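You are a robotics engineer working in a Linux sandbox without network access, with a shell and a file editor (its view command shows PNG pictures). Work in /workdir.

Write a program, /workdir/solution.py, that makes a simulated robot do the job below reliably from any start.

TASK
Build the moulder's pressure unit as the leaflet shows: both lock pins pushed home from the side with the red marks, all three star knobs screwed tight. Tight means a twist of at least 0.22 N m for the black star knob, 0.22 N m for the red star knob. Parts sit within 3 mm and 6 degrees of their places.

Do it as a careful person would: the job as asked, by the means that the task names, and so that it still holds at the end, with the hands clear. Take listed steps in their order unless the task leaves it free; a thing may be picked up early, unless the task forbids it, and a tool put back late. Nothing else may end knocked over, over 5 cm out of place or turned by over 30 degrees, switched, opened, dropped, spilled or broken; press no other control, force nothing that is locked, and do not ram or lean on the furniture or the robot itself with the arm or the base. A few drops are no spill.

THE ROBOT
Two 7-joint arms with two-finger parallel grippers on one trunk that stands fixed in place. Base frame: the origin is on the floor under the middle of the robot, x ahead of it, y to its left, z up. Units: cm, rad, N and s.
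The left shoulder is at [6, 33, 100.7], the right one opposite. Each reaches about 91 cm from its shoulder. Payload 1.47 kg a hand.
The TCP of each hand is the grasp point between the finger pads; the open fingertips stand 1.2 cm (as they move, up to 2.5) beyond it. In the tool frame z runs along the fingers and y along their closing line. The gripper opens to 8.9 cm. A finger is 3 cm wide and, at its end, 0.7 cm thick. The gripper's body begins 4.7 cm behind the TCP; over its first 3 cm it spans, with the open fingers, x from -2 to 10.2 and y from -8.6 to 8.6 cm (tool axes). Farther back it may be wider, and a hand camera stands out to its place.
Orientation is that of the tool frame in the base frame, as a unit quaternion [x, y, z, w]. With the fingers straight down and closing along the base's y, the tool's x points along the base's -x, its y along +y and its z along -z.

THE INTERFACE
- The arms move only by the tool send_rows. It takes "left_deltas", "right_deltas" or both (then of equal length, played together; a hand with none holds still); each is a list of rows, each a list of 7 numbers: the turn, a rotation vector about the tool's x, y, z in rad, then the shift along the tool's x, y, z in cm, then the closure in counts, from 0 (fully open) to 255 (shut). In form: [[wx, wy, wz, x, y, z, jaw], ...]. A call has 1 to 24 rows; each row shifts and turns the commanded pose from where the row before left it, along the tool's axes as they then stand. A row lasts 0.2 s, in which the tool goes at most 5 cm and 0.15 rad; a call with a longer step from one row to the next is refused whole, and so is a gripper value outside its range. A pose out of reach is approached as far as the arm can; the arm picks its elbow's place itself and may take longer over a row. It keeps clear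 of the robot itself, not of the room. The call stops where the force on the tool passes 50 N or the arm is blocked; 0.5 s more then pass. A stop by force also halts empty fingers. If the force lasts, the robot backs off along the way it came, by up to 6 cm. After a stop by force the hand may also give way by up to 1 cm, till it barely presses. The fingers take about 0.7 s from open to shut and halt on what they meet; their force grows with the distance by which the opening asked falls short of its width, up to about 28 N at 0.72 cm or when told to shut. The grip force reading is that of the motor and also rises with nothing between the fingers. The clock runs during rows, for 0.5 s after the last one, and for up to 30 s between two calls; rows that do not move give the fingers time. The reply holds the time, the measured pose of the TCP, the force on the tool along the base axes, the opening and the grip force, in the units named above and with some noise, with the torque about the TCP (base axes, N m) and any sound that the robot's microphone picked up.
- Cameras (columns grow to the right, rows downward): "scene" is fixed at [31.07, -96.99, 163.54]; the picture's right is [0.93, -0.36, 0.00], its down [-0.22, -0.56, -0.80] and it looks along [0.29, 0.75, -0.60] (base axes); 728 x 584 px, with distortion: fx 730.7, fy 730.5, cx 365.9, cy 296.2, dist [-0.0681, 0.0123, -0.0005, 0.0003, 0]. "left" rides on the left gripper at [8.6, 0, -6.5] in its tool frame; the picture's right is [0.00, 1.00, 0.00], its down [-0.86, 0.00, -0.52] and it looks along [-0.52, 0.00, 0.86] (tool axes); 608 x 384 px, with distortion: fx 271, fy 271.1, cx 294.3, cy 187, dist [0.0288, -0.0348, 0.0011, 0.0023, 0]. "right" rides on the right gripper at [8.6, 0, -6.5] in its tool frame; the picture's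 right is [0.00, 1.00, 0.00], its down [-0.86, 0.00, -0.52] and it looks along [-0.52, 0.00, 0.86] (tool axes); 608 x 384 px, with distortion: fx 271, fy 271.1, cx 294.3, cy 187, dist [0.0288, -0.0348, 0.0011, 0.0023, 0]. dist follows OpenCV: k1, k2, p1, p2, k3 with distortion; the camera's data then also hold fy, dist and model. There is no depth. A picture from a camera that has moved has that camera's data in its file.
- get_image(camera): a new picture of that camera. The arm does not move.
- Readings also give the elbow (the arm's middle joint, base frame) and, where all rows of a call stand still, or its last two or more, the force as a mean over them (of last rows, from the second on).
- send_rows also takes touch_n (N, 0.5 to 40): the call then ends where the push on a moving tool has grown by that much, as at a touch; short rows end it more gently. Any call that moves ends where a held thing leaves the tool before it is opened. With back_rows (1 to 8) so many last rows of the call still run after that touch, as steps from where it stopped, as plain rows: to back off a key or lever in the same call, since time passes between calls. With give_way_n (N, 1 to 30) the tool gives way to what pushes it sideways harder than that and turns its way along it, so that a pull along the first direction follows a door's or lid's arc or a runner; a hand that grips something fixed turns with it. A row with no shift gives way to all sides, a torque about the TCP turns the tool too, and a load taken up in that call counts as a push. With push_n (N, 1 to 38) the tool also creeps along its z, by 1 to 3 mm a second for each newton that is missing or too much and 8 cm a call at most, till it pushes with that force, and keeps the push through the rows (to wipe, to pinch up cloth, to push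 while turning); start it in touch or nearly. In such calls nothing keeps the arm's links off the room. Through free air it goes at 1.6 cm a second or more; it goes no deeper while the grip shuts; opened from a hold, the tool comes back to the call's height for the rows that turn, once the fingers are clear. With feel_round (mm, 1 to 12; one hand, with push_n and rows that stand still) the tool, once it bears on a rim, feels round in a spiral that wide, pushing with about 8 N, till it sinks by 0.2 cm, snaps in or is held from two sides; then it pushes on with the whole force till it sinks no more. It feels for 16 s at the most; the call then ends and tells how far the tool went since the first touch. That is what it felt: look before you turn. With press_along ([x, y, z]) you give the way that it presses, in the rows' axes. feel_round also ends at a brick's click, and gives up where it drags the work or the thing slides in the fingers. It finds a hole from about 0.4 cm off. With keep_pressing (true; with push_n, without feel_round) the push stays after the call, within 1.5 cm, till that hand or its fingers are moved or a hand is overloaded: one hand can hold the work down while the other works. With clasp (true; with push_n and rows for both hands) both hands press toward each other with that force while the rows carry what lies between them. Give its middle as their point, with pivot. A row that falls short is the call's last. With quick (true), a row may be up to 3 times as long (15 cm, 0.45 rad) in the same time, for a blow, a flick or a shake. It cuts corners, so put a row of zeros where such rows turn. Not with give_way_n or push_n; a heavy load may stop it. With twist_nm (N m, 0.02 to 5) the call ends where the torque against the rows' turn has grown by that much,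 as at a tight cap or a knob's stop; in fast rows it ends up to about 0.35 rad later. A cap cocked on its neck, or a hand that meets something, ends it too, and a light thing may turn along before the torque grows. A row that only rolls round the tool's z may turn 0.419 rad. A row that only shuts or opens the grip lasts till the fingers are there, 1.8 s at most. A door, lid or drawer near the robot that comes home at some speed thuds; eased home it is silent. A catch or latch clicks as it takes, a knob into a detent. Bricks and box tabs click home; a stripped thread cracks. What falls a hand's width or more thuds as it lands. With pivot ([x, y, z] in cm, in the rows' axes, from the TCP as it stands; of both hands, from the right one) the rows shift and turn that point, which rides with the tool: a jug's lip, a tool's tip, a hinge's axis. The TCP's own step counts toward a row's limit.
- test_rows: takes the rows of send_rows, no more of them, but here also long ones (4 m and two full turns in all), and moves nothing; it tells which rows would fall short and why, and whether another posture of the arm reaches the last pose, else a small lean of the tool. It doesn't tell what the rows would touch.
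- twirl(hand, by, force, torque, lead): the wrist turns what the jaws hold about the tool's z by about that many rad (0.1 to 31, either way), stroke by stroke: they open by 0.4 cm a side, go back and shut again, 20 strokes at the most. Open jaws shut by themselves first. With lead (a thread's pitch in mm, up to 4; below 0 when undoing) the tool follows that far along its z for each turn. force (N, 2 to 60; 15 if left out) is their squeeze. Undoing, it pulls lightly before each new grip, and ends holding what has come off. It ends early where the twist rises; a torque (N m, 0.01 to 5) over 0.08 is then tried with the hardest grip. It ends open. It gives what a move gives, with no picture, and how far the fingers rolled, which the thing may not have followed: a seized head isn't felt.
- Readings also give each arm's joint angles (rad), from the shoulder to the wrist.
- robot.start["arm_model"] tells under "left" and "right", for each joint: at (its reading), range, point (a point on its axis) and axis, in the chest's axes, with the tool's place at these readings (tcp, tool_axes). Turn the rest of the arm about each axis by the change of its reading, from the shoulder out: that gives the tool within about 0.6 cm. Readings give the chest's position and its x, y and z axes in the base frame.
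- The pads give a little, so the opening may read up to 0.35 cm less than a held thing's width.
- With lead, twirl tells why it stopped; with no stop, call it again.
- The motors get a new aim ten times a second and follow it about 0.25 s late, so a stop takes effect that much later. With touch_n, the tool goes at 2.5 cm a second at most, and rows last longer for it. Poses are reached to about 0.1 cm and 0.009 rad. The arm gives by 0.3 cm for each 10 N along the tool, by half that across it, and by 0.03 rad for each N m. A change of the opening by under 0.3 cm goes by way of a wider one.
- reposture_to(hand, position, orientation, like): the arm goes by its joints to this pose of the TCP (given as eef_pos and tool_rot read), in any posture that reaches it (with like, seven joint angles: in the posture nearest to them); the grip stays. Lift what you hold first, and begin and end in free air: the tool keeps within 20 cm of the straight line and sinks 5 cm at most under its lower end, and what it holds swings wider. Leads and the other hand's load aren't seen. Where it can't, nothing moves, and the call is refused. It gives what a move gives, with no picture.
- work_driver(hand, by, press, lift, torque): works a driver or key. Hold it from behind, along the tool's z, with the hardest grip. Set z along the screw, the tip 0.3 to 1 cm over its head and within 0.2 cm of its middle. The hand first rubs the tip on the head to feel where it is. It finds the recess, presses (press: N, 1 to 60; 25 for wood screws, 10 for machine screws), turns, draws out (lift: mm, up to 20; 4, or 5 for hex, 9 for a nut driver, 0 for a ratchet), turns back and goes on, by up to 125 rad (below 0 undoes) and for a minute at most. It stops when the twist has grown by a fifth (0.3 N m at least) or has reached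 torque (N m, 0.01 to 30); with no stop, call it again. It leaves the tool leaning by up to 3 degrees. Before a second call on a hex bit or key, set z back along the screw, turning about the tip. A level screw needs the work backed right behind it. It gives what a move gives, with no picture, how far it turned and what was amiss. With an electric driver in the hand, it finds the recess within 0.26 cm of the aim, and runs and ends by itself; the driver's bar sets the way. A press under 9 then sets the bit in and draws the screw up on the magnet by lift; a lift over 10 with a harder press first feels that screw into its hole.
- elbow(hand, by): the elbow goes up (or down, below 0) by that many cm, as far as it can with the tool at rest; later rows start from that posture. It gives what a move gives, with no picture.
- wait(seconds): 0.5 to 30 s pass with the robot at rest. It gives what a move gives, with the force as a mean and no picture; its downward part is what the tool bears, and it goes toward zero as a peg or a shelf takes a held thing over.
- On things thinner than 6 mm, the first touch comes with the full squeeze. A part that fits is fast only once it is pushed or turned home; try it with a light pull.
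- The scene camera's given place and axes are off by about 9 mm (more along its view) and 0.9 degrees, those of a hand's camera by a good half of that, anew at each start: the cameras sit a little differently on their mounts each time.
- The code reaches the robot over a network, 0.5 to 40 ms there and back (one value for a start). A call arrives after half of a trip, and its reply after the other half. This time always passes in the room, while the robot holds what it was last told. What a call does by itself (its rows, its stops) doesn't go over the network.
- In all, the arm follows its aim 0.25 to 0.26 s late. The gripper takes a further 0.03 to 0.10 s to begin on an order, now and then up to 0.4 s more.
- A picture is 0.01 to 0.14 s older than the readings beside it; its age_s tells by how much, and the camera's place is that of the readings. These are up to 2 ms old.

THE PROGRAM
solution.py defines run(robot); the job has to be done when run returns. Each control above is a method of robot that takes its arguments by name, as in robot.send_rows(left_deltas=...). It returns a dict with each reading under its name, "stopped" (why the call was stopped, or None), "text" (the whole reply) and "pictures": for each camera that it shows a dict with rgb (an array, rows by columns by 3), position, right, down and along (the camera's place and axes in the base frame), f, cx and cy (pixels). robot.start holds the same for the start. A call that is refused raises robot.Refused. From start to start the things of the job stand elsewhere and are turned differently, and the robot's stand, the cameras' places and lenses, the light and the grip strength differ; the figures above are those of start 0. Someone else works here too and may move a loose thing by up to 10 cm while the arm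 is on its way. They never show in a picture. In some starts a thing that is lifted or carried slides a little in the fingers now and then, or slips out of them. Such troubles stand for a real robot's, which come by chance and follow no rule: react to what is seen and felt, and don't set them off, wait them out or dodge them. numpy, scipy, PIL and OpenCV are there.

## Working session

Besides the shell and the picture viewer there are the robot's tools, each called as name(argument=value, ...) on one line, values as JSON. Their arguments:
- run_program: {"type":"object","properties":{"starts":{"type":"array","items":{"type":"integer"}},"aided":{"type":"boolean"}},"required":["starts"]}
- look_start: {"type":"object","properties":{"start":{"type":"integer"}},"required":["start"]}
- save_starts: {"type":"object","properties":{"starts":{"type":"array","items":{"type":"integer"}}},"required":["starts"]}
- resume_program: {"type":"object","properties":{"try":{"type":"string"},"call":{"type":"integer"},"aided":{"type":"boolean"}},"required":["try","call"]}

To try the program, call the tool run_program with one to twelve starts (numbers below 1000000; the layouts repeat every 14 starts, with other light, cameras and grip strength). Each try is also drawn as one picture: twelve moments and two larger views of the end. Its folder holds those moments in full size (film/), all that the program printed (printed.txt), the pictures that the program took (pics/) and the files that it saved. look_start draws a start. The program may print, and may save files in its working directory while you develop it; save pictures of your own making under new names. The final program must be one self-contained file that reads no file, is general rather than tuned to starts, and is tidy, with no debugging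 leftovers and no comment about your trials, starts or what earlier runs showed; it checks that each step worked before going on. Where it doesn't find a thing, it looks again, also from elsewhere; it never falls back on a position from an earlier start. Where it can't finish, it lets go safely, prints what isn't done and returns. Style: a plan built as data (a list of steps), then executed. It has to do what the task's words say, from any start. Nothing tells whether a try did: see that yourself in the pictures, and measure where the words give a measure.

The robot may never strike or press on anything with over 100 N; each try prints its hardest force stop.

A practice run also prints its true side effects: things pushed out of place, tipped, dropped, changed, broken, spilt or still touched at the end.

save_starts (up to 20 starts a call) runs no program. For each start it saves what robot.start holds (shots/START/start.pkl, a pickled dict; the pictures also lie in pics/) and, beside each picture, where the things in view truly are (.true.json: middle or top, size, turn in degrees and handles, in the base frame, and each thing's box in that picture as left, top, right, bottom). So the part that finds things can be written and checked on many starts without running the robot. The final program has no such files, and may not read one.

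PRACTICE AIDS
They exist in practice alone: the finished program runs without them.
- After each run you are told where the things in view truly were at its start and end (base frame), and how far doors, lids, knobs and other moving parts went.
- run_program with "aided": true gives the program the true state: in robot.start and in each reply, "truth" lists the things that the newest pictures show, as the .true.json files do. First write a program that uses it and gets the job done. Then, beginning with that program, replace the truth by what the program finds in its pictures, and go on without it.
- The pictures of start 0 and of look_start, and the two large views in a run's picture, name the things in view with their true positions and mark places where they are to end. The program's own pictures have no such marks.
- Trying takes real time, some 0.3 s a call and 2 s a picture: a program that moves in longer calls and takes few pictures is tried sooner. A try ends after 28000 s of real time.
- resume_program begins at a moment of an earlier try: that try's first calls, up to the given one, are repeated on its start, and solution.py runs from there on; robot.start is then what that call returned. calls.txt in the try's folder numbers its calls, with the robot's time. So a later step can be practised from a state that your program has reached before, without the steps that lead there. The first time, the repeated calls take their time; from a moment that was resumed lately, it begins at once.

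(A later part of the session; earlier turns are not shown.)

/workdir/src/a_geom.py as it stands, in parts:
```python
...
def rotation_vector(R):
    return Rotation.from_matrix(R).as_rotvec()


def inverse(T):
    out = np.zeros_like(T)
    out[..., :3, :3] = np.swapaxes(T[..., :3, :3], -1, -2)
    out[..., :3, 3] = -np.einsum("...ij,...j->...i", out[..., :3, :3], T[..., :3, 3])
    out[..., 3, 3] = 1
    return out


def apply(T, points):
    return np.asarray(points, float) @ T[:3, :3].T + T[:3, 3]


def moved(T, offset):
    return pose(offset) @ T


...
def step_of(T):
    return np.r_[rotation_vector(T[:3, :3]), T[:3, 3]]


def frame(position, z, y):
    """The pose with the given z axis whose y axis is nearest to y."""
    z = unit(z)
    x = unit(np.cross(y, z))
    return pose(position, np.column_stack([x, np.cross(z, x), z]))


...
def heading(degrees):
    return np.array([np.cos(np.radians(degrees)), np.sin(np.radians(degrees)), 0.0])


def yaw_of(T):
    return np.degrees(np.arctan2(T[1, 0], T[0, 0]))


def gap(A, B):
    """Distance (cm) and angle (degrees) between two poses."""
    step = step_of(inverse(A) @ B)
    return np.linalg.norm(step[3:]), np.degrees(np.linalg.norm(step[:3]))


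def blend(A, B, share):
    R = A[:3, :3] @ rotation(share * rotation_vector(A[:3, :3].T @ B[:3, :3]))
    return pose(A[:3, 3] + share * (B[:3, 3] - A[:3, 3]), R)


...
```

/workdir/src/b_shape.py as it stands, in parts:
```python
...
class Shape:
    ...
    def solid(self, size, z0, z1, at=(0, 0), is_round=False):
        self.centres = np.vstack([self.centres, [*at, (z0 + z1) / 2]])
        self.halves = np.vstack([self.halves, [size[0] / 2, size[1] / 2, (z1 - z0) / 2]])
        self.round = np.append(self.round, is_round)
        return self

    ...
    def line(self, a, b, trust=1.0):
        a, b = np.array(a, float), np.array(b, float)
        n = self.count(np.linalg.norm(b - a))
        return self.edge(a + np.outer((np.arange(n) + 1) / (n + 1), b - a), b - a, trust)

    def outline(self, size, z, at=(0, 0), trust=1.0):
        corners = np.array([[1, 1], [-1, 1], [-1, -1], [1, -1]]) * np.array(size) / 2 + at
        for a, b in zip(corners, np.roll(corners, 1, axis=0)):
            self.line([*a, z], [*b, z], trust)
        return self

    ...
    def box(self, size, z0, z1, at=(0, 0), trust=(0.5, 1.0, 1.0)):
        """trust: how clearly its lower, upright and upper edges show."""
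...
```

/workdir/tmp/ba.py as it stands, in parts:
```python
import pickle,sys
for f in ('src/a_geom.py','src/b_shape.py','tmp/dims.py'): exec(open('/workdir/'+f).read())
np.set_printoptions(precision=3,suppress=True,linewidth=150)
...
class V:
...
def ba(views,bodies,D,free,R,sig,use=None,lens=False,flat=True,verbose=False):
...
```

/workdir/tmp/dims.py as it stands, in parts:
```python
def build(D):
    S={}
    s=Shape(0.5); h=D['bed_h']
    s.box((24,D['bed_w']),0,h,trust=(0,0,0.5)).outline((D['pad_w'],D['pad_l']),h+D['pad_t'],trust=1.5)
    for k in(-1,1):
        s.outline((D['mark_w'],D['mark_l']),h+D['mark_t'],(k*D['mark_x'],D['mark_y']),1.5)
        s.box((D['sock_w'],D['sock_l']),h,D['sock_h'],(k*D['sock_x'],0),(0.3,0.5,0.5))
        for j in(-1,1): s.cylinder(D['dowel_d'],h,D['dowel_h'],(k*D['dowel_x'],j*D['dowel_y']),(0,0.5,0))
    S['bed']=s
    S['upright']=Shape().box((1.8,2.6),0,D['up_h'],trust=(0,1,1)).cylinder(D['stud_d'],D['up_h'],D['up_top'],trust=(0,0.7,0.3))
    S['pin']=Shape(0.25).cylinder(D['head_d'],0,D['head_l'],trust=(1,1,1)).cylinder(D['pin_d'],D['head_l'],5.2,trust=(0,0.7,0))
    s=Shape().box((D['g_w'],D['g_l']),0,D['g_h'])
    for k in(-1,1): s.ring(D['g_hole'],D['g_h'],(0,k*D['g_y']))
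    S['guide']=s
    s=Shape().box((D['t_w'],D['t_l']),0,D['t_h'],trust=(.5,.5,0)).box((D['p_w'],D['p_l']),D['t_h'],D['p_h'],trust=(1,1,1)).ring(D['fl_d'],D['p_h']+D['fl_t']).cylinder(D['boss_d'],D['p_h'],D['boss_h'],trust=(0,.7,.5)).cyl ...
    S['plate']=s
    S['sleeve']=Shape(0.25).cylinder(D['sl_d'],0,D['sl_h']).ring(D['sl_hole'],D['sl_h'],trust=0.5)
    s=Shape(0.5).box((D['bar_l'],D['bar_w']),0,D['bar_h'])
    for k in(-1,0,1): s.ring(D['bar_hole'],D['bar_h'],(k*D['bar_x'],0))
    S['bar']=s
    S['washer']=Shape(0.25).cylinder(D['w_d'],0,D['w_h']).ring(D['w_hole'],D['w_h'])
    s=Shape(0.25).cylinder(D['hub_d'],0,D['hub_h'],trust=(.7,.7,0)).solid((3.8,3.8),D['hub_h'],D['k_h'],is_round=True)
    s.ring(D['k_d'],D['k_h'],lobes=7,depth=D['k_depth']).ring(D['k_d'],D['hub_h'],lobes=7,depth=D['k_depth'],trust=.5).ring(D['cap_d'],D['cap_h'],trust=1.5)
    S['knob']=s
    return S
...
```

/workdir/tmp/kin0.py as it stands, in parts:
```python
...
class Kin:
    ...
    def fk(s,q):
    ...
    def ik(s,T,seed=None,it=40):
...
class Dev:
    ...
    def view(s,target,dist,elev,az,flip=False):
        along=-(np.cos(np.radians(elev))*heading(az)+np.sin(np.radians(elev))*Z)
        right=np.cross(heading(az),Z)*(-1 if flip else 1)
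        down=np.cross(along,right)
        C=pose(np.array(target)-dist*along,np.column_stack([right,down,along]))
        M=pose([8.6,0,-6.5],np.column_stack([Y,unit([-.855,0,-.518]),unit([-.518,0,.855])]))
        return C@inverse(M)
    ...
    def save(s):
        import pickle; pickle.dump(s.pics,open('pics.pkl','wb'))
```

View /workdir/tmp/a.png

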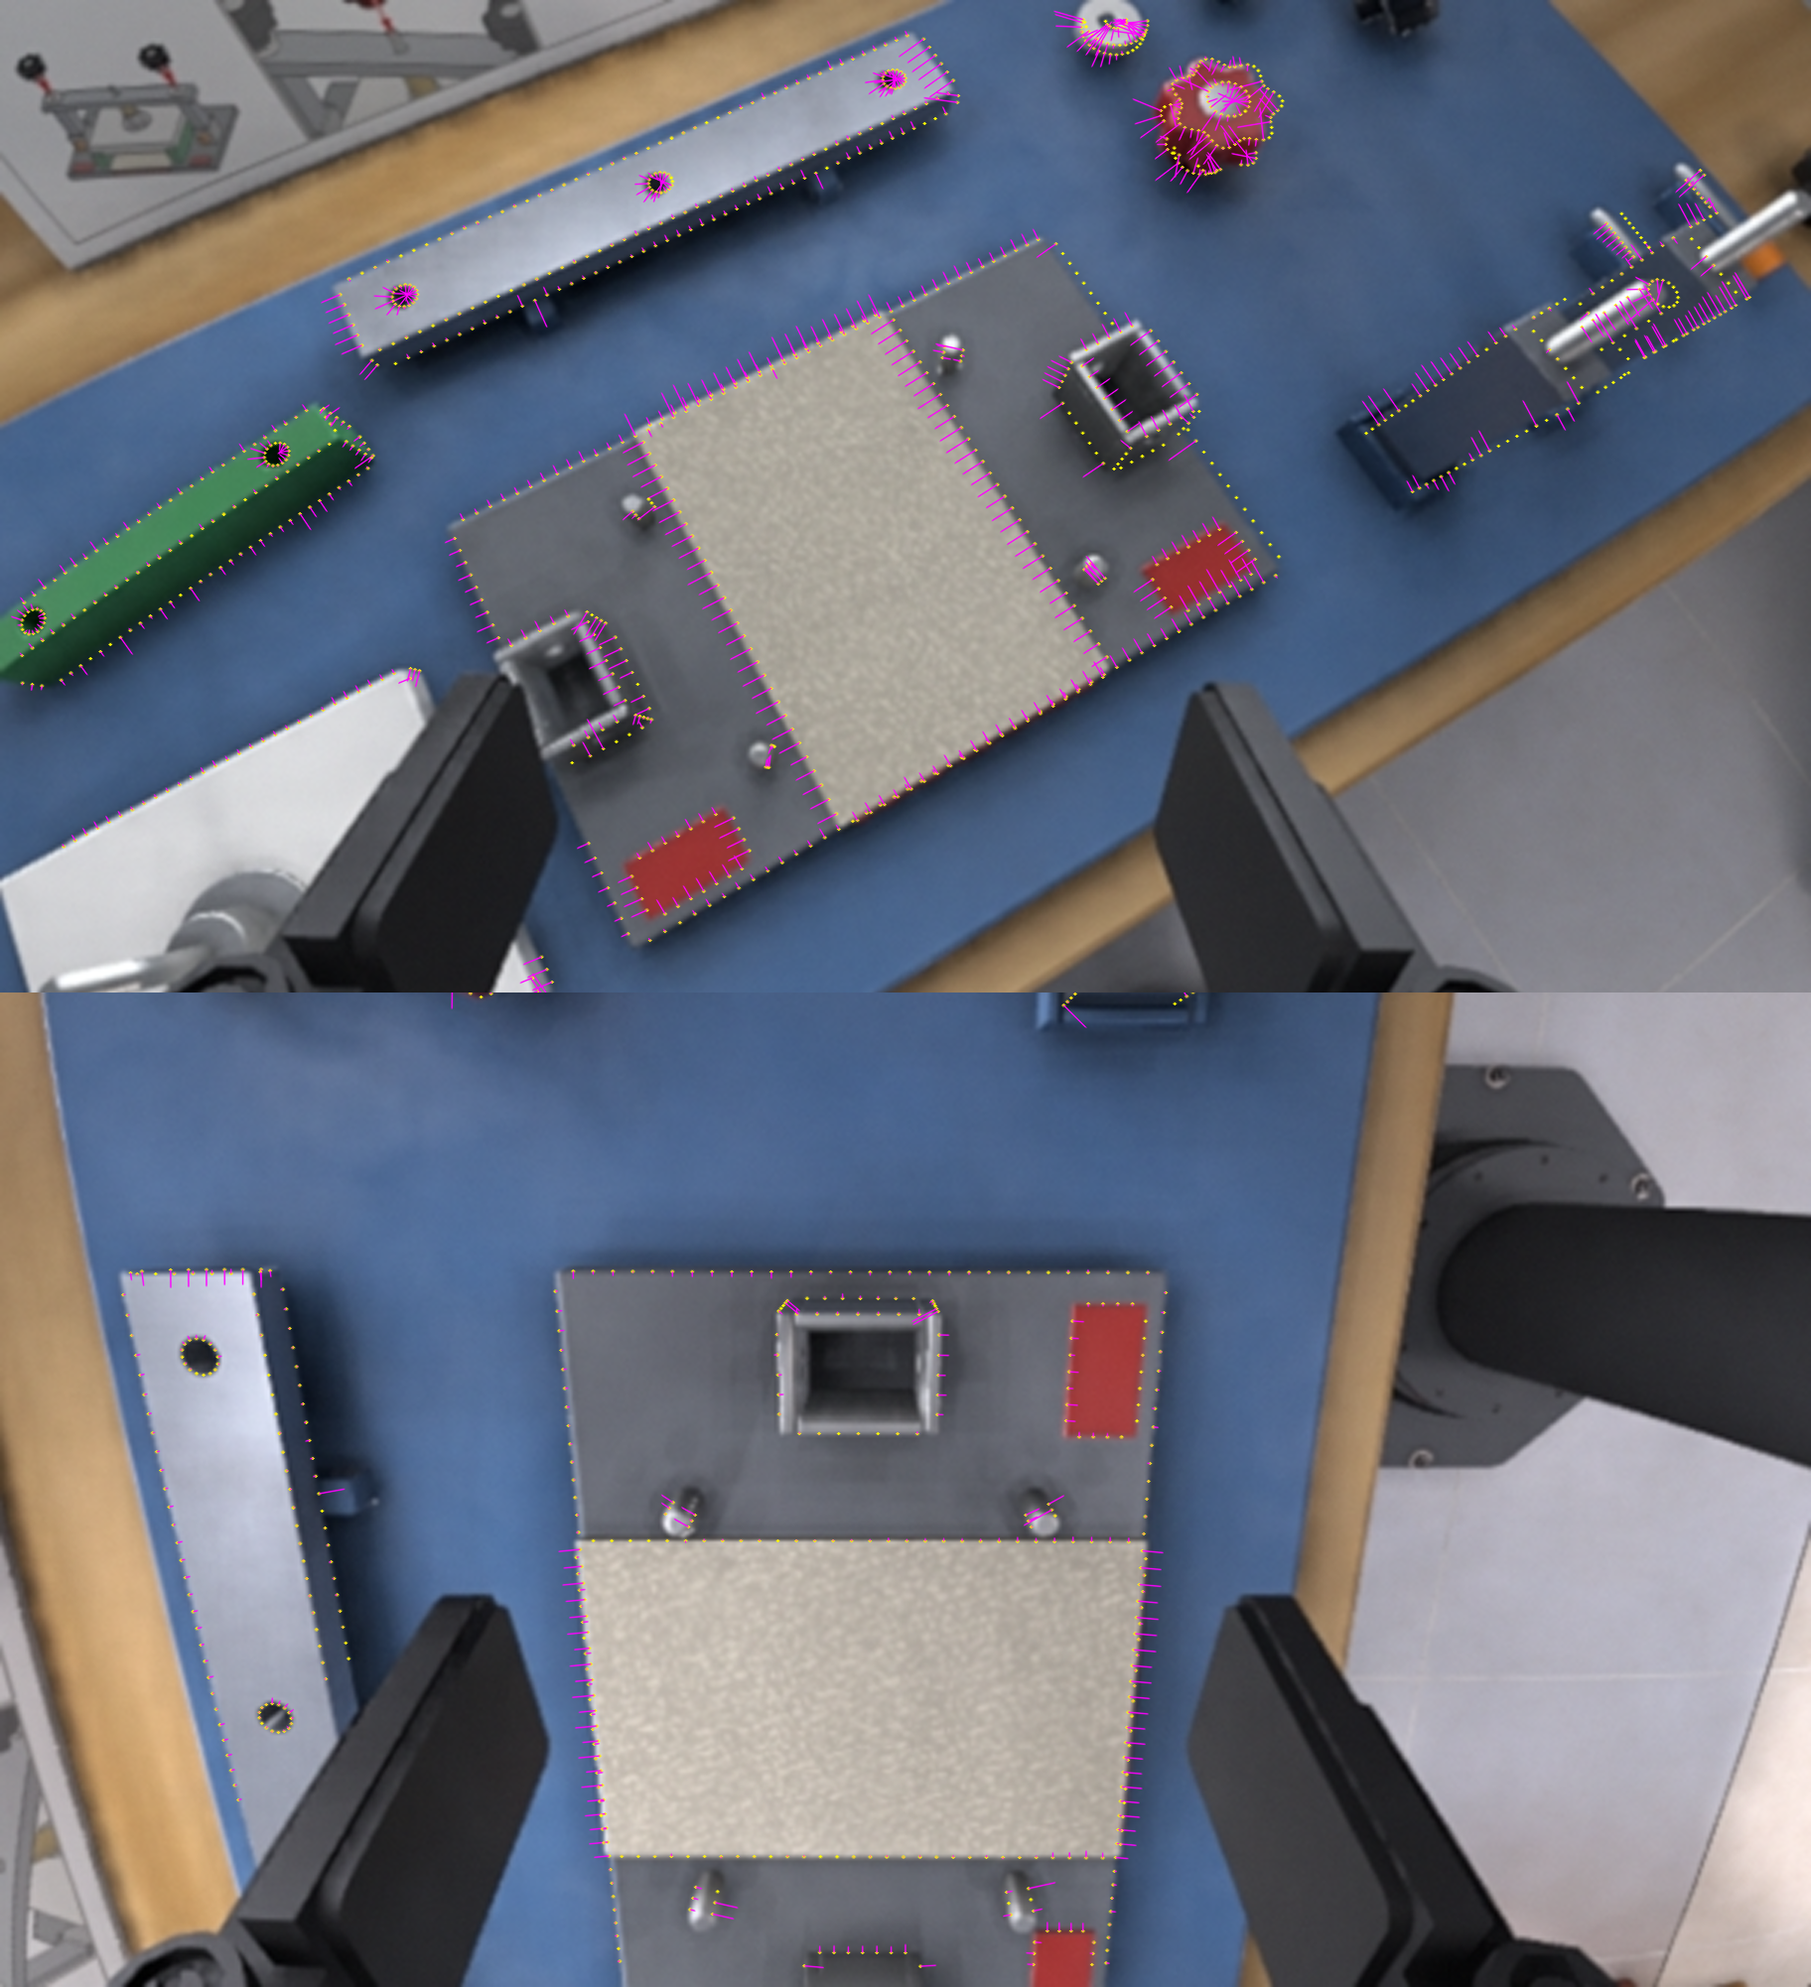

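```bash
cd /workdir; python3 - <<'E'
s=open('tmp/dims.py').read()
s=s.replace("""s.box((24,D['bed_w']),0,h,trust=(0,0,0.5)).outline((D['pad_w'],D['pad_l']),h+D['pad_t'],trust=1.5)
    for k in(-1,1):""","""s.solid((24,D['bed_w']),0,h).outline((D['pad_w'],D['pad_l']),h+D['pad_t'],trust=1.5)
    for k in(-1,1):
        w=D['bed_w']/2
        s.line((12*k,-w,h),(12*k,w,h),.4).line((12*k,-w,h),(5*k,-w,h),.4).line((12*k,w,h),(5*k,w,h),.4)""")
open('tmp/dims.py','w').write(s)
E
cat > tmp/ba2.py <<'E'
exec(open('/workdir/tmp/ba.py').read())
P=pickle.load(open('runs/003_start1/pics.pkl','rb'))
views=[V(p) for p in P if p['cam']!='scene']
M,bodies,D,REST=pickle.load(open('tmp/ba2.pkl','rb'))
D.update(pad_l=15,bed_h=1.2,pad_t=0.2)
for i in range(8):
    ba(views,bodies,D,[],5,4,use=lambda v,b:b in (0,1,2,3,4,7,8)); print(step_of(M['left']),step_of(M['right']))
free=[k for k in D if k not in('mark_t',)]
for i,(R,sig) in enumerate([(3,2),(3,2),(3,2),(3,1),(3,1),(3,1),(2,1),(2,1),(2,.7),(2,.7)]):
    ba(views,bodies,D,free,R,sig,verbose=i==9)
print(step_of(M['left']),step_of(M['right']))
for n,T in bodies: print(n,T[:3,3],round(yaw_of(T),2))
pickle.dump((M,bodies,D,REST),open('tmp/ba2.pkl','wb'))
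for i in range(4): ba(views,bodies,D,free,2,1,lens=True,verbose=i==3)
print(LENS)
print(step_of(M['left']),step_of(M['right']))
E
export OMP_NUM_THREADS=1 OPENBLAS_NUM_THREADS=1; time python3 tmp/ba2.py
```

```text
[ 0.001  0.011 -0.012  0.142  0.851 -0.548] [ 0.01  -0.002  0.003  0.223 -0.02   0.187]
[ 0.001  0.011 -0.012  0.144  0.859 -0.546] [ 0.01  -0.002  0.003  0.229 -0.019  0.187]
[ 0.001  0.011 -0.012  0.145  0.863 -0.545] [ 0.01  -0.002  0.003  0.23  -0.018  0.186]
[ 0.002  0.011 -0.012  0.145  0.863 -0.545] [ 0.01  -0.002  0.003  0.229 -0.017  0.186]
[ 0.002  0.011 -0.012  0.145  0.863 -0.545] [ 0.01  -0.002  0.003  0.23  -0.018  0.186]
[ 0.002  0.011 -0.012  0.145  0.864 -0.545] [ 0.01  -0.002  0.003  0.229 -0.018  0.186]
[ 0.002  0.011 -0.012  0.144  0.863 -0.545] [ 0.01  -0.002  0.003  0.23  -0.017  0.186]
[ 0.002  0.011 -0.012  0.145  0.864 -0.545] [ 0.01  -0.002  0.003  0.23  -0.018  0.186]
{'bed': 0.35, 'upright': 0.51, 'washer': 0.27, 'knob': 0.4, 'pin': 0.46, 'bar': 0.22, 'sleeve': 0.4, 'guide': 0.27, 'plate': 0.32}
bed_h=1.259(0.01) bed_w=14.976(0.03) pad_w=9.972(0.01) pad_l=15.051(0.01) pad_t=0.188(0.01) mark_w=3.422(0.01) mark_l=1.810(0.01) mark_x=9.529(0.01) mark_y=-6.139(0.01) sock_w=2.662(0.03) sock_l=3.496(0.03) sock_h=3.941(0.02) sock_x=10.022(0.01) dowel_d=0.663(0.03) dowel_h=2.800(0.61) dowel_x=5.970(0.02) dowel_y=4.560(0.03) up_h=7.808(0.02) stud_d=0.778(0.02) up_top=10.361(0.04) head_d=1.382(0.01) head_l=1.229(0.01) pin_d=0.528(0.01) g_w=1.580(0.01) g_l=12.926(0.02) g_h=2.191(0.01) g_hole=0.821(0.02) g_y=4.505(0.01) t_w=10.270(0.10) t_l=11.045(0.03) t_h=0.671(0.01) p_w=13.579(0.01) p_l=10.973(0.01) p_h=1.760(0.01) fl_d=4.507(0.02) fl_t=0.095(0.02) boss_d=2.341(0.04) boss_h=3.561(0.04) pstud_d=0.709(0.02) p_top=8.360(0.05) sl_d=1.818(0.02) sl_h=2.232(0.02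) sl_hole=0.842(0.06) bar_l=24.029(0.03) bar_w=3.242(0.01) bar_h=0.979(0.01) bar_hole=0.892(0.01) bar_x=10.013(0.01) w_d=2.617(0.01) w_h=0.454(0.01) w_hole=0.873(0.01) hub_d=2.104(0.03) hub_h=1.304(0.02) k_h=2.583(0.01) k_d=4.286(0.02) k_depth=0.410(0.01) cap_d=1.594(0.01) cap_h=2.736(0.01)
[-0.     0.01  -0.013  0.139  0.824 -0.57 ] [ 0.009 -0.001  0.002  0.184 -0.037  0.192]
bed [65.569  4.528 75.   ] -90.02
bar [81.549  4.53  76.   ] -90.03
plate [63.542 26.05  75.   ] -89.91
guide [76.937 24.781 75.   ] 10.08
guide [63.311 51.434 74.001] -118.65
upright [ 59.508 -14.524  75.   ] -89.15
upright [ 59.517 -21.001  75.   ] -91.16
washer [ 80.532 -15.494  75.7  ] 1.48
washer [ 80.52  -22.006  75.7  ] 0.28
sleeve [ 83.409 -28.926  75.   ] -0.07
knob [ 59.599 -40.232  73.999] 138.34
knob [ 74.04  -15.71   75.001] 89.13
pin [ 58.237 -26.983  76.278] 2.0
pin [ 58.234 -31.998  76.276] -4.61
{'bed': 0.34, 'upright': 0.51, 'washer': 0.23, 'knob': 0.39, 'pin': 0.47, 'bar': 0.21, 'sleeve': 0.4, 'guide': 0.23, 'plate': 0.29}
bed_h=1.261(0.01) bed_w=14.989(0.03) pad_w=9.965(0.01) pad_l=15.058(0.01) pad_t=0.184(0.01) mark_w=3.425(0.01) mark_l=1.807(0.01) mark_x=9.525(0.01) mark_y=-6.149(0.01) sock_w=2.663(0.02) sock_l=3.505(0.03) sock_h=3.935(0.02) sock_x=10.020(0.01) dowel_d=0.659(0.03) dowel_h=2.800(0.61) dowel_x=5.967(0.02) dowel_y=4.575(0.02) up_h=7.806(0.01) stud_d=0.785(0.02) up_top=10.352(0.03) head_d=1.381(0.01) head_l=1.230(0.01) pin_d=0.523(0.01) g_w=1.585(0.01) g_l=12.919(0.02) g_h=2.175(0.01) g_hole=0.820(0.02) g_y=4.502(0.01) t_w=10.265(0.09) t_l=11.039(0.03) t_h=0.675(0.01) p_w=13.572(0.01) p_l=10.965(0.01) p_h=1.757(0.01) fl_d=4.506(0.02) fl_t=0.085(0.01) boss_d=2.350(0.03) boss_h=3.547(0.03) pstud_d=0.721(0.02) p_top=8.346(0.04) sl_d=1.816(0.01) sl_h=2.237(0.02) sl_hole=0.845(0.05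) bar_l=24.012(0.03) bar_w=3.236(0.01) bar_h=0.975(0.01) bar_hole=0.888(0.01) bar_x=10.007(0.01) w_d=2.618(0.01) w_h=0.452(0.01) w_hole=0.871(0.01) hub_d=2.090(0.03) hub_h=1.306(0.02) k_h=2.580(0.01) k_d=4.287(0.01) k_depth=0.404(0.01) cap_d=1.597(0.01) cap_h=2.734(0.01)
{'left': array([-0.141, -0.01 , -2.023, -1.762,  0.003, -0.003, -0.   , -0.001]), 'right': array([-0.134,  0.019, -0.374, -0.678,  0.004, -0.001, -0.001,  0.   ]), 'scene': array([0., 0., 0., 0., 0., 0., 0., 0.])}
[ 0.005  0.005 -0.013  0.096  0.802 -0.558] [ 0.012 -0.001  0.002  0.162 -0.044  0.165]
real	0m42.068s
user	0m41.873s
sys	0m0.176s
```

```bash
cd /workdir; cat > tmp/ba4.py <<'E'
exec(open('/workdir/tmp/ba.py').read())
P=pickle.load(open('runs/003_start1/pics.pkl','rb'))
views=[V(p) for p in P if p['cam']!='scene']
M,bodies,D,REST=pickle.load(open('tmp/ba2.pkl','rb'))
for i,v in enumerate(views):
    v.base=v.cam; v.cam='c%02d'%i; M[v.cam]=M[v.base].copy(); LENS[v.cam]=np.zeros(8)
free=[k for k in D if k not in('mark_t','bar_l','bar_x','p_w')]
D.update(bar_l=24,bar_x=10,p_w=13.6)
for i,(R,sig) in enumerate([(3,2),(3,2),(3,1),(3,1),(2,1),(2,1),(2,.7),(2,.7)]):
    ba(views,bodies,D,free,R,sig,verbose=i==7)
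for n,T in bodies: print(n,T[:3,3],round(yaw_of(T),2))
for v in views:
    A=v.nom@M[v.cam]; B=v.nom@M[v.base]
    Tt=v.p['T'+v.base]; E=A@inverse(B)
    print(v.cam,v.base,'%-22s'%v.p['tag'],'rot mrad',(1000*rotation_vector(E[:3,:3])).round(1),'tcp mm',(10*(apply(E,Tt[:3,3])-Tt[:3,3])).round(1),v.p['age_s'], (inverse(Tt)@v.nom)[:3,3])
pickle.dump((M,bodies,D,REST),open('tmp/ba4.pkl','wb'))
E
export OMP_NUM_THREADS=1 OPENBLAS_NUM_THREADS=1; time python3 tmp/ba4.py
```

```text
{'bed': 0.21, 'upright': 0.41, 'washer': 0.13, 'knob': 0.32, 'pin': 0.38, 'bar': 0.13, 'sleeve': 0.28, 'guide': 0.15, 'plate': 0.21}
bed_h=1.317(0.02) bed_w=14.969(0.03) pad_w=9.970(0.01) pad_l=15.048(0.01) pad_t=0.164(0.01) mark_w=3.421(0.01) mark_l=1.787(0.01) mark_x=9.516(0.01) mark_y=-6.143(0.01) sock_w=2.687(0.02) sock_l=3.487(0.03) sock_h=3.977(0.02) sock_x=10.015(0.01) dowel_d=0.687(0.03) dowel_h=2.800(0.61) dowel_x=5.944(0.02) dowel_y=4.528(0.02) up_h=7.758(0.03) stud_d=0.806(0.02) up_top=10.425(0.05) head_d=1.391(0.00) head_l=1.229(0.01) pin_d=0.543(0.01) g_w=1.590(0.01) g_l=12.971(0.03) g_h=2.163(0.02) g_hole=0.823(0.02) g_y=4.509(0.02) t_w=10.321(0.09) t_l=11.076(0.04) t_h=0.650(0.02) p_l=10.981(0.02) p_h=1.745(0.02) fl_d=4.515(0.02) fl_t=0.089(0.02) boss_d=2.348(0.03) boss_h=3.552(0.04) pstud_d=0.715(0.02) p_top=8.365(0.05) sl_d=1.800(0.02) sl_h=2.270(0.03) sl_hole=0.824(0.06) bar_w=3.235(0.01) bar_h=0.993(0.02) bar_hole=0.879(0.01) w_d=2.607(0.01) w_h=0.495(0.01) w_hole=0.866(0.01) hub_d=2.011(0.04) hub_h=1.357(0.03) k_h=2.616(0.02) k_d=4.307(0.02) k_depth=0.417(0.01) cap_d=1.598(0.01) cap_h=2.766(0.02)
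bed [65.509  4.499 75.   ] -89.99
bar [81.492  4.497 76.   ] -90.02
plate [63.518 26.029 75.   ] -89.99
guide [76.931 24.722 75.   ] 9.88
guide [63.298 51.546 74.   ] -118.8
upright [ 59.487 -14.55   75.   ] -88.99
upright [ 59.508 -21.018  75.   ] -91.09
washer [ 80.491 -15.527  75.7  ] 1.68
washer [ 80.497 -22.022  75.7  ] 0.44
sleeve [ 83.393 -28.88   75.   ] -0.08
knob [ 59.552 -40.321  74.   ] 138.48
knob [ 74.032 -15.733  75.   ] 89.62
pin [ 58.234 -27.04   76.29 ] 3.49
pin [ 58.229 -32.05   76.299] -6.48
c00 right upright 80 180 False   rot mrad [-1.6  2.8 -0. ] tcp mm [-0.  -0.1  0.2] 0.046 [ 8.649 -0.006 -6.48 ]
c01 right upright 45 180 False   rot mrad [-1.7  0.3  0.7] tcp mm [-0.3  0.2  0.9] 0.047 [ 8.628 -0.023 -6.452]
c02 right upright 20 180 False   rot mrad [-2.4  0.1  0.2] tcp mm [-0.3 -0.   0.5] 0.055 [ 8.663 -0.031 -6.464]
c03 right upright 40 -90 False   rot mrad [0.8 3.1 2.9] tcp mm [ 0.6 -0.9  0.8] 0.037 [ 8.636  0.032 -6.453]
c04 right upright 60 -135 True   rot mrad [-9.5  8.1 -1.5] tcp mm [0.7 1.  3.2] 0.046 [ 8.593  0.011 -6.479]
c05 right pins 45 -90 False      rot mrad [-1.6 -2.6  1.4] tcp mm [-0.2  0.1 -0. ] 0.038 [ 8.647 -0.017 -6.473]
c06 right pins 40 -90 True       rot mrad [-1.5 -2.2 -2. ] tcp mm [-0.3  0.2 -0. ] 0.023 [ 8.612  0.006 -6.511]
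c07 right knob 88 180 False      rot mrad [-6.7 -7.9 -2.5] tcp mm [-1.1 -0.5  1.5] 0.035 [ 8.615 -0.023 -6.479]
c08 right knob 45 180 False      rot mrad [ 0.1  0.7 -0.3] tcp mm [-0.3 -1.1  0.3] 0.054 [ 8.659 -0.017 -6.459]
c09 right knob 25 -135 True      rot mrad [-1.2 -7.2  2.4] tcp mm [ 0.5 -0.3 -0.9] 0.041 [ 8.631  0.007 -6.516]
c10 right washer 75 180 True     rot mrad [ 2.1 13.4  2.7] tcp mm [0.9 0.  0.1] 0.023 [ 8.622  0.056 -6.475]
c11 right washer 45 200 False    rot mrad [2.  4.4 5.1] tcp mm [ 0.9 -0.2 -0.2] 0.025 [ 8.639 -0.019 -6.434]
c12 right washer 40 -110 True    rot mrad [-2.5  0.5  0.1] tcp mm [-0.2  0.5  0.6] 0.045 [ 8.605  0.043 -6.501]
c13 right bed 75 -90 False       rot mrad [-0.1  3.   0.4] tcp mm [-0.  -0.2  0.5] 0.055 [ 8.655 -0.005 -6.424]
c14 right bed 50 160 False       rot mrad [-1.3 -0.4  0.4] tcp mm [-0.5  0.3  0.3] 0.023 [ 8.62  -0.024 -6.466]
c15 left bed 55 180 False       rot mrad [-2.   2.8 -0.8] tcp mm [-0.1 -0.1  0.6] 0.041 [ 8.805  0.026 -6.36 ]
c16 left bed 70 90 False        rot mrad [ 1.7  5.  -1.1] tcp mm [ 0.5 -0.5  0.4] 0.043 [ 8.853 -0.011 -6.34 ]
c17 left bed 75 150 True        rot mrad [-0.7 -0.7 -2.2] tcp mm [-1.4 -1.4  0.7] 0.048 [ 8.809 -0.053 -6.293]
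c18 left bedL 40 180 False      rot mrad [-1.6  2.3 -1.8] tcp mm [-0.3 -0.3  0.1] 0.038 [ 8.825  0.048 -6.344]
c19 left plate 50 180 False     rot mrad [-1.1  3.3 -0.9] tcp mm [-0.2  0.3  0.9] 0.035 [ 8.785  0.039 -6.314]
c20 left plate 15 180 True      rot mrad [-0.7  0.8 -2. ] tcp mm [-1.1  0.1  0.2] 0.032 [ 8.803 -0.007 -6.36 ]
c21 left plate 30 120 True      rot mrad [ 0.2  0.7 -1.2] tcp mm [-0.4  0.2  0.5] 0.036 [ 8.79  -0.01  -6.409]
c22 left guide 45 180 False     rot mrad [-1.7  7.8  0.5] tcp mm [-0.2  1.3  0.6] 0.05 [ 8.807  0.026 -6.351]
c23 left bar 80 150 True        rot mrad [-2.8  3.9 -1.1] tcp mm [-0.1  0.   0. ] 0.035 [ 8.806  0.004 -6.324]
real	0m22.920s
user	0m22.708s
sys	0m0.180s
```

```bash
cd /workdir; ls -l --time-style=full-iso runs/003_start1/ | cut -c30-; cat > solution.py <<'E'
exec(open('/workdir/tmp/kin0.py').read())
import time
np.set_printoptions(precision=3,suppress=True,linewidth=150)
class Dev2(Dev):
    cmd={}
    def rows(s,h,Ts,jaw=None,lin=4.5,ang=0.14,**kw):
        if jaw is not None: s.jaw[h]=jaw
        c=s.cmd.get(h,s.T(h)); rows=[]
        for T in Ts:
            d,a=gap(c,T); n=int(max(1,np.ceil(d/lin),np.ceil(np.radians(a)/ang))); c0=c
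            for i in range(1,n+1):
                nx=blend(c0,T,i/n); rows.append([*map(float,step_of(inverse(c)@nx)),s.jaw[h]]); c=nx
        s.cmd[h]=c
        for i in range(0,len(rows),24):
            s.r=s.robot.send_rows(**{h+'_deltas':rows[i:i+24]},**kw)
            if s.r['stopped']: print('  stopped',s.r['stopped']); s.cmd[h]=s.T(h); break
        return s.r
    def err(s,h): 
        E=s.T(h); C=s.cmd[h]; return (10*(E[:3,3]-C[:3,3])).round(1),(1000*rotation_vector(E[:3,:3]@C[:3,:3].T)).round(0)
    def go(s,h,T):
        k=s.k[h]; q0=np.array(s.r[h+'_joint angles']); q,e=k.ik(T)
        if e[0]>0.3: print('no ik',h,T[:3,3].round(1),e); return False
        n=int(np.ceil(np.abs(q[0]-q0).max()/0.12))+1
        F=k.fk(q0+np.linspace(0,1,n+1)[1:,None]*(q[0]-q0))[0]; F[-1]=T
        s.rows(h,F); return True
    def snap(s,h,tag=''):
        r=Dev.snap(s,h,tag); s.pics[-1]['q']=s.r[h+'_joint angles']; return r
def run(robot):
    d=Dev2(robot); t0=time.time()
    down=lambda p,yaw:frame(p,-Z,heading(yaw))
    d.go('right',down([35,-45,105],0))
    h='left'
    d.go(h,down([50,15,105],0))
    for el,az,flip in [(60,180+20,False),(60,160,False),(50,130,False),(70,90,False),(60,60,False),(60,20,False),(60,-20,False),(70,-60,False),(80,150,True),(60,150,True),(55,120,True),(70,-110,False),(45,-140,False)]:
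        T=d.view([65,8,76],27,el,az,flip)
        if T[2,3]<91: T=d.view([65,8,76],31,el,az,flip)
        if not d.go(h,T): continue
        e1=d.err(h); d.snap(h,f'{el} {az} {flip}')
        d.r=robot.wait(seconds=1); e2=d.err(h); d.snap(h,f'{el} {az} {flip} late')
        print(el,az,flip,T[:3,3],e1,e2,d.r[h+'_joint angles'])
    T=down([55,20,100],0); d.go(h,T); print(d.err(h))
    for k in range(6):
        T=moved(T,(0.03,0,0)); d.rows(h,[T]); print('small',d.err(h))
    for k in range(6):
        T=moved(T,(-0.03,0,0)); d.rows(h,[T]); print('small-',d.err(h))
    for jaw in (60,120,180,220,240,255,0):
        d.rows(h,[T],jaw); print(jaw,d.r[h+'_opening'],d.r[h+'_gripper_force'],d.r['time_s']); d.snap(h,f'jaw{jaw}')
    print(robot.test_rows(left_deltas=[[0,0,0,0,0,5,0],[0,0,0,0,-50,0,0],[0,0,0,0,50,0,0]]))
    print(d.r.keys())
    d.save(); print('real',time.time()-t0)
E
```

```text
2918 1970-01-01 00:00:00.000000000 +0000 calls.txt
4096 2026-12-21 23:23:53.242844534 +0000 film
3970 1970-01-01 00:00:00.000000000 +0000 film.png
4096 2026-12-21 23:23:34.788034786 +0000 pics
4547 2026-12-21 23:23:36.222843847 +0000 pics.pkl
6193 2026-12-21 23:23:32.682843704 +0000 printed.txt
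1649 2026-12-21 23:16:33.311366410 +0000 solution.py
```

run_program(starts=[1])

```text
start 1: the program ran to its end; ended at 97 s after 82 calls; force stops 2, the hardest at 56 N; side effects: none; picture: runs/004_start1/film.png
truly, at the start (base frame, cm): moulder bed middle [65.4, 4.5, 77.0], turned -90.0 degrees; side guide middle [76.9, 24.7, 76.1], turned 10.0 degrees; bridge upright middle [59.5, -14.5, 80.2], turned -90.0 degrees; lock pin middle [60.9, -27.0, 76.3], turned -90.0 degrees; nylon washer middle [80.5, -15.5, 75.9], turned -90.0 degrees; side guide middle [63.3, 51.4, 75.1], turned -119.0 degrees; bridge upright middle [59.5, -21.0, 80.2], turned -90.0 degrees; lock pin middle [60.9, -32.0, 76.3], turned -90.0 degrees; nylon washer middle [80.5, -22.0, 75.9], turned -90.0 degrees; pressure plate middle [63.5, 26.0, 79.2], turned -90.0 degrees; gap sleeve middle [83.4, -28.9, 76.1], turned -44.0 degrees; bridge bar middle [81.5, 4.5, 76.5], turned -90.0 degrees; black star knob middle [59.5, -40.3, 75.3], turned 138.0 degrees; black star knob middle [75.1, -28.9, 76.3], turned 120.0 degrees; red star knob middle [74.0, -15.7, 76.3], turned 90.0 degrees; blue parts board middle [69.5, 4.5, 75.2], turned -90.0 degrees
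truly, at the end (base frame, cm): moulder bed middle [65.1, 3.0, 77.0], turned -88.0 degrees; side guide middle [76.8, 24.5, 76.1], turned 10.0 degrees; bridge upright middle [59.5, -14.7, 80.2], turned -90.0 degrees; lock pin middle [60.9, -27.3, 76.3], turned -87.0 degrees; nylon washer middle [80.5, -15.7, 75.9], turned -90.0 degrees; side guide middle [63.3, 51.4, 75.1], turned -119.0 degrees; bridge upright middle [59.5, -21.2, 80.2], turned -90.0 degrees; lock pin middle [60.9, -32.3, 76.3], turned -87.0 degrees; nylon washer middle [80.5, -22.2, 75.9], turned -90.0 degrees; pressure plate middle [64.1, 29.1, 79.2], turned -107.0 degrees; gap sleeve middle [83.4, -29.1, 76.1], turned -44.0 degrees; bridge bar middle [81.4, 4.3, 76.5], turned -90.0 degrees; black star knob middle [59.5, -40.3, 75.3], turned 138.0 degrees; black star knob middle [75.1, -29.1, 76.3], turned 121.0 degrees; red star knob middle [74.0, -15.9, 76.3], turned 90.0 degrees; blue parts board middle [69.4, 4.3, 75.2], turned -90.0 degrees
pped stopped in row 9 (left hand): the force on the tool passed its limit at 56 N (the readings are from after the stop); the commanded pose is now the measured one
70 -110 False [64.295  6.062 93.324] (array([0., 0., 0.]), array([0., 0., 0.])) (array([-1.3,  0.2,  0.9]), array([ 0., -4., -3.])) [-0.766, 0.956, 0.962, 1.927, -0.136, 0.63, -1.332]
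  stopped stopped in row 5 (left hand): the force on the tool passed its limit at 56 N (the readings are from after the stop); the commanded pose is now the measured one
45 -140 False [55.793  0.274 93.658] (array([0., 0., 0.]), array([0., 0., 0.])) (array([-0.3,  0.3,  0.2]), array([ 2., -2., -8.])) [-0.569, 0.848, 0.853, 1.84, -0.278, 0.77, -1.307]
(array([-0.2, -3. , -1.7]), array([  1.,   4., -14.]))
small (array([-0.3, -3.3, -1.7]), array([  3.,   3., -16.]))
small (array([ 0.3, -3.4, -1.8]), array([  3.,   3., -17.]))
small (array([ 0. , -3.3, -1.7]), array([  3.,   3., -17.]))
small (array([-0.3, -3.3, -1.7]), array([  3.,   3., -17.]))
small (array([-0.6, -3.3, -1.7]), array([  3.,   3., -17.]))
small (array([ 0.5, -3. , -2.4]), array([  3.,   3., -16.]))
small- (array([-0.2, -2.8, -1.9]), array([  3.,   3., -17.]))
small- (array([ 0.1, -2.8, -2.1]), array([  3.,   3., -17.]))
small- (array([-0.6, -2.5, -2. ]), array([  3.,   3., -17.]))
small- (array([-0.3, -2.5, -2.1]), array([  3.,   3., -17.]))
small- (array([ 0. , -2.5, -2.1]), array([  3.,   3., -17.]))
small- (array([-0.6, -2. , -2. ]), array([  3.,   3., -17.]))
60 6.78 0.0 91.2
120 4.67 0.0 92.1
180 2.61 0.1 93.1
220 1.18 0.1 94.2
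240 0.57 0.1 95.2
255 0.03 17.6 96.1
0 8.9 0.1 97.5
{'stopped': None, 'text': "left hand would fall short: row 2, 3 (row 2: the arm would meet the robot's body; short by 10.1 cm and 0.0 rad; another posture of the arm reaches the last pose)", 'left hand would fall short': "row 2, 3 (row 2: the arm would meet the robot's body; short by 10.1 cm and 0.0 rad; another posture of the arm reaches the last pose)", 'pictures': {}}
dict_keys(['stopped', 'text', 'time_s', 'left_eef_pos', 'left_tool_rot', 'left_contact_force', 'left_mean force', 'left_moment', 'left_opening', 'left_gripper_force', 'left_joint angles', 'left_elbow', 'right_eef_pos', 'right_tool_rot', 'right_contact_force', 'right_mean force', 'right_moment', 'right_opening', 'right_gripper_force', 'right_joint angles', 'right_elbow', "left joints allow a turn about the tool's z of", 'chest position', 'chest axes', 'stops so far', 'pictures'])
real 122.04377460479736
```

```bash
cd /workdir; ls -l --time-style=full-iso runs/004_start1/ | cut -c30-; head -14 runs/004_start1/printed.txt | cut -c1-230; sed -n 40,56p runs/004_start1/calls.txt | tr '\n' ';'
```

```text
1569 1970-01-01 00:00:00.000000000 +0000 calls.txt
4096 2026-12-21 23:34:50.490871084 +0000 film
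2751 1970-01-01 00:00:00.000000000 +0000 film.png
4096 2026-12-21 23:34:37.413320923 +0000 pics
2197 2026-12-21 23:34:38.114870584 +0000 pics.pkl
4441 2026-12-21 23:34:38.114870584 +0000 printed.txt
2606 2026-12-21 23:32:33.986782238 +0000 solution.py
60 200 False [60.265  6.277 92.703] (array([-0.4,  0. , -0. ]), array([ 1.,  1., -1.])) (array([-0.4,  0. ,  0.2]), array([-0., -1.,  3.])) [0.079, 0.552, 0.497, 1.468, -0.253, 1.204, -2.183]
no ik left [60.3  9.7 92.7] [0.393]
50 130 False [59.946 14.023 91.574] (array([-0.1, -0.2,  0.5]), array([1., 5., 1.])) (array([0. , 0.5, 0.3]), array([ 0.,  3., -2.])) [0.543, 0.305, -0.255, 1.847, 0.204, 0.883, 2.449]
70 90 False [65.    10.062 93.324] (array([-0.5,  0.9, -0.8]), array([ 1., -1., -2.])) (array([-0.6,  0.8, -0.6]), array([ 1., -1., -0.])) [0.581, 0.689, -0.232, 1.176, -0.037, 1.367, 1.974]
60 60 False [67.52  12.364 92.703] (array([ 0. , -0.2, -0.1]), array([ 3., -2., -4.])) (array([ 0., -0., -0.]), array([ 3., -2., -2.])) [0.396, 0.665, -0.098, 1.222, 0.037, 1.251, 1.353]
60 20 False [69.735  9.723 92.703] (array([ 0.5,  0.7, -0.2]), array([-2.,  0., -1.])) (array([ 0.3,  0.5, -0.7]), array([-2.,  0.,  1.])) [0.337, 0.805, 0.03, 0.991, -0.033, 1.33, 0.714]
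60 -20 False [69.735  6.277 92.703] (array([-1.1, -0.5,  0.2]), array([-2.,  1., -1.])) (array([-0.9, -0.3,  0.3]), array([-2.,  1., -1.])) [0.328, 0.88, 0.147, 0.866, -0.115, 1.382, 0.094]
70 -60 False [66.031  6.214 93.324] (array([-0. , -0.4,  0.5]), array([-1.,  2., -2.])) (array([-0.5, -0.4,  0.4]), array([-1.,  2., -1.])) [0.131, 0.578, 0.342, 1.422, -0.079, 1.012, -0.606]
80 150 True [59.045 11.438 92.034] (array([-1.4, -1.7, -0.5]), array([-2., -4., -2.])) (array([-1.3, -1.5, -0.7]), array([-2., -4., -2.])) [-0.194, 0.169, 0.674, 2.346, 0.639, -0.073, -0.749]
60 150 True [52.923 14.973 92.179] (array([-1.4,  0.5, -0.3]), array([ 2., -1., -1.])) (array([-1.1,  0.6, -0.2]), array([ 2., -3., -1.])) [-0.562, 0.218, 0.794, 2.751, -0.26, -0.799, -0.105]
55 120 True [57.349 21.252 90.902] (array([-0.2,  0.1,  2. ]), array([ 5., -3., -2.])) (array([-0.6, -0.1,  1.6]), array([ 3., -3., -2.])) [-1.447, 1.145, 1.447, 2.464, 0.007, 0.089, -1.435]
  stopped stopped in row 9 (left hand): the force on the tool passed its limit at 56 N (the readings are from after the stop); the commanded pose is now the measured one
70 -110 False [64.295  6.062 93.324] (array([0., 0., 0.]), array([0., 0., 0.])) (array([-1.3,  0.2,  0.9]), array([ 0., -4., -3.])) [-0.766, 0.956, 0.962, 1.927, -0.136, 0.63, -1.332]
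  stopped stopped in row 5 (left hand): the force on the tool passed its limit at 56 N (the readings are from after the stop); the commanded pose is now the measured one
40 61.0 s wait;41 61.1 s get_image;42 66.0 s send_rows;43 66.0 s get_image;44 67.5 s wait;45 67.5 s get_image;46 70.1 s send_rows;47 70.1 s get_image;48 71.6 s wait;49 71.6 s get_image;50 73.0 s send_rows;51 73.0 s get_image;52 74.6 s wait;53 74.6 s get_image;54 80.0 s send_rows;55 81.3 s send_rows;56 82.0 s send_rows;
```

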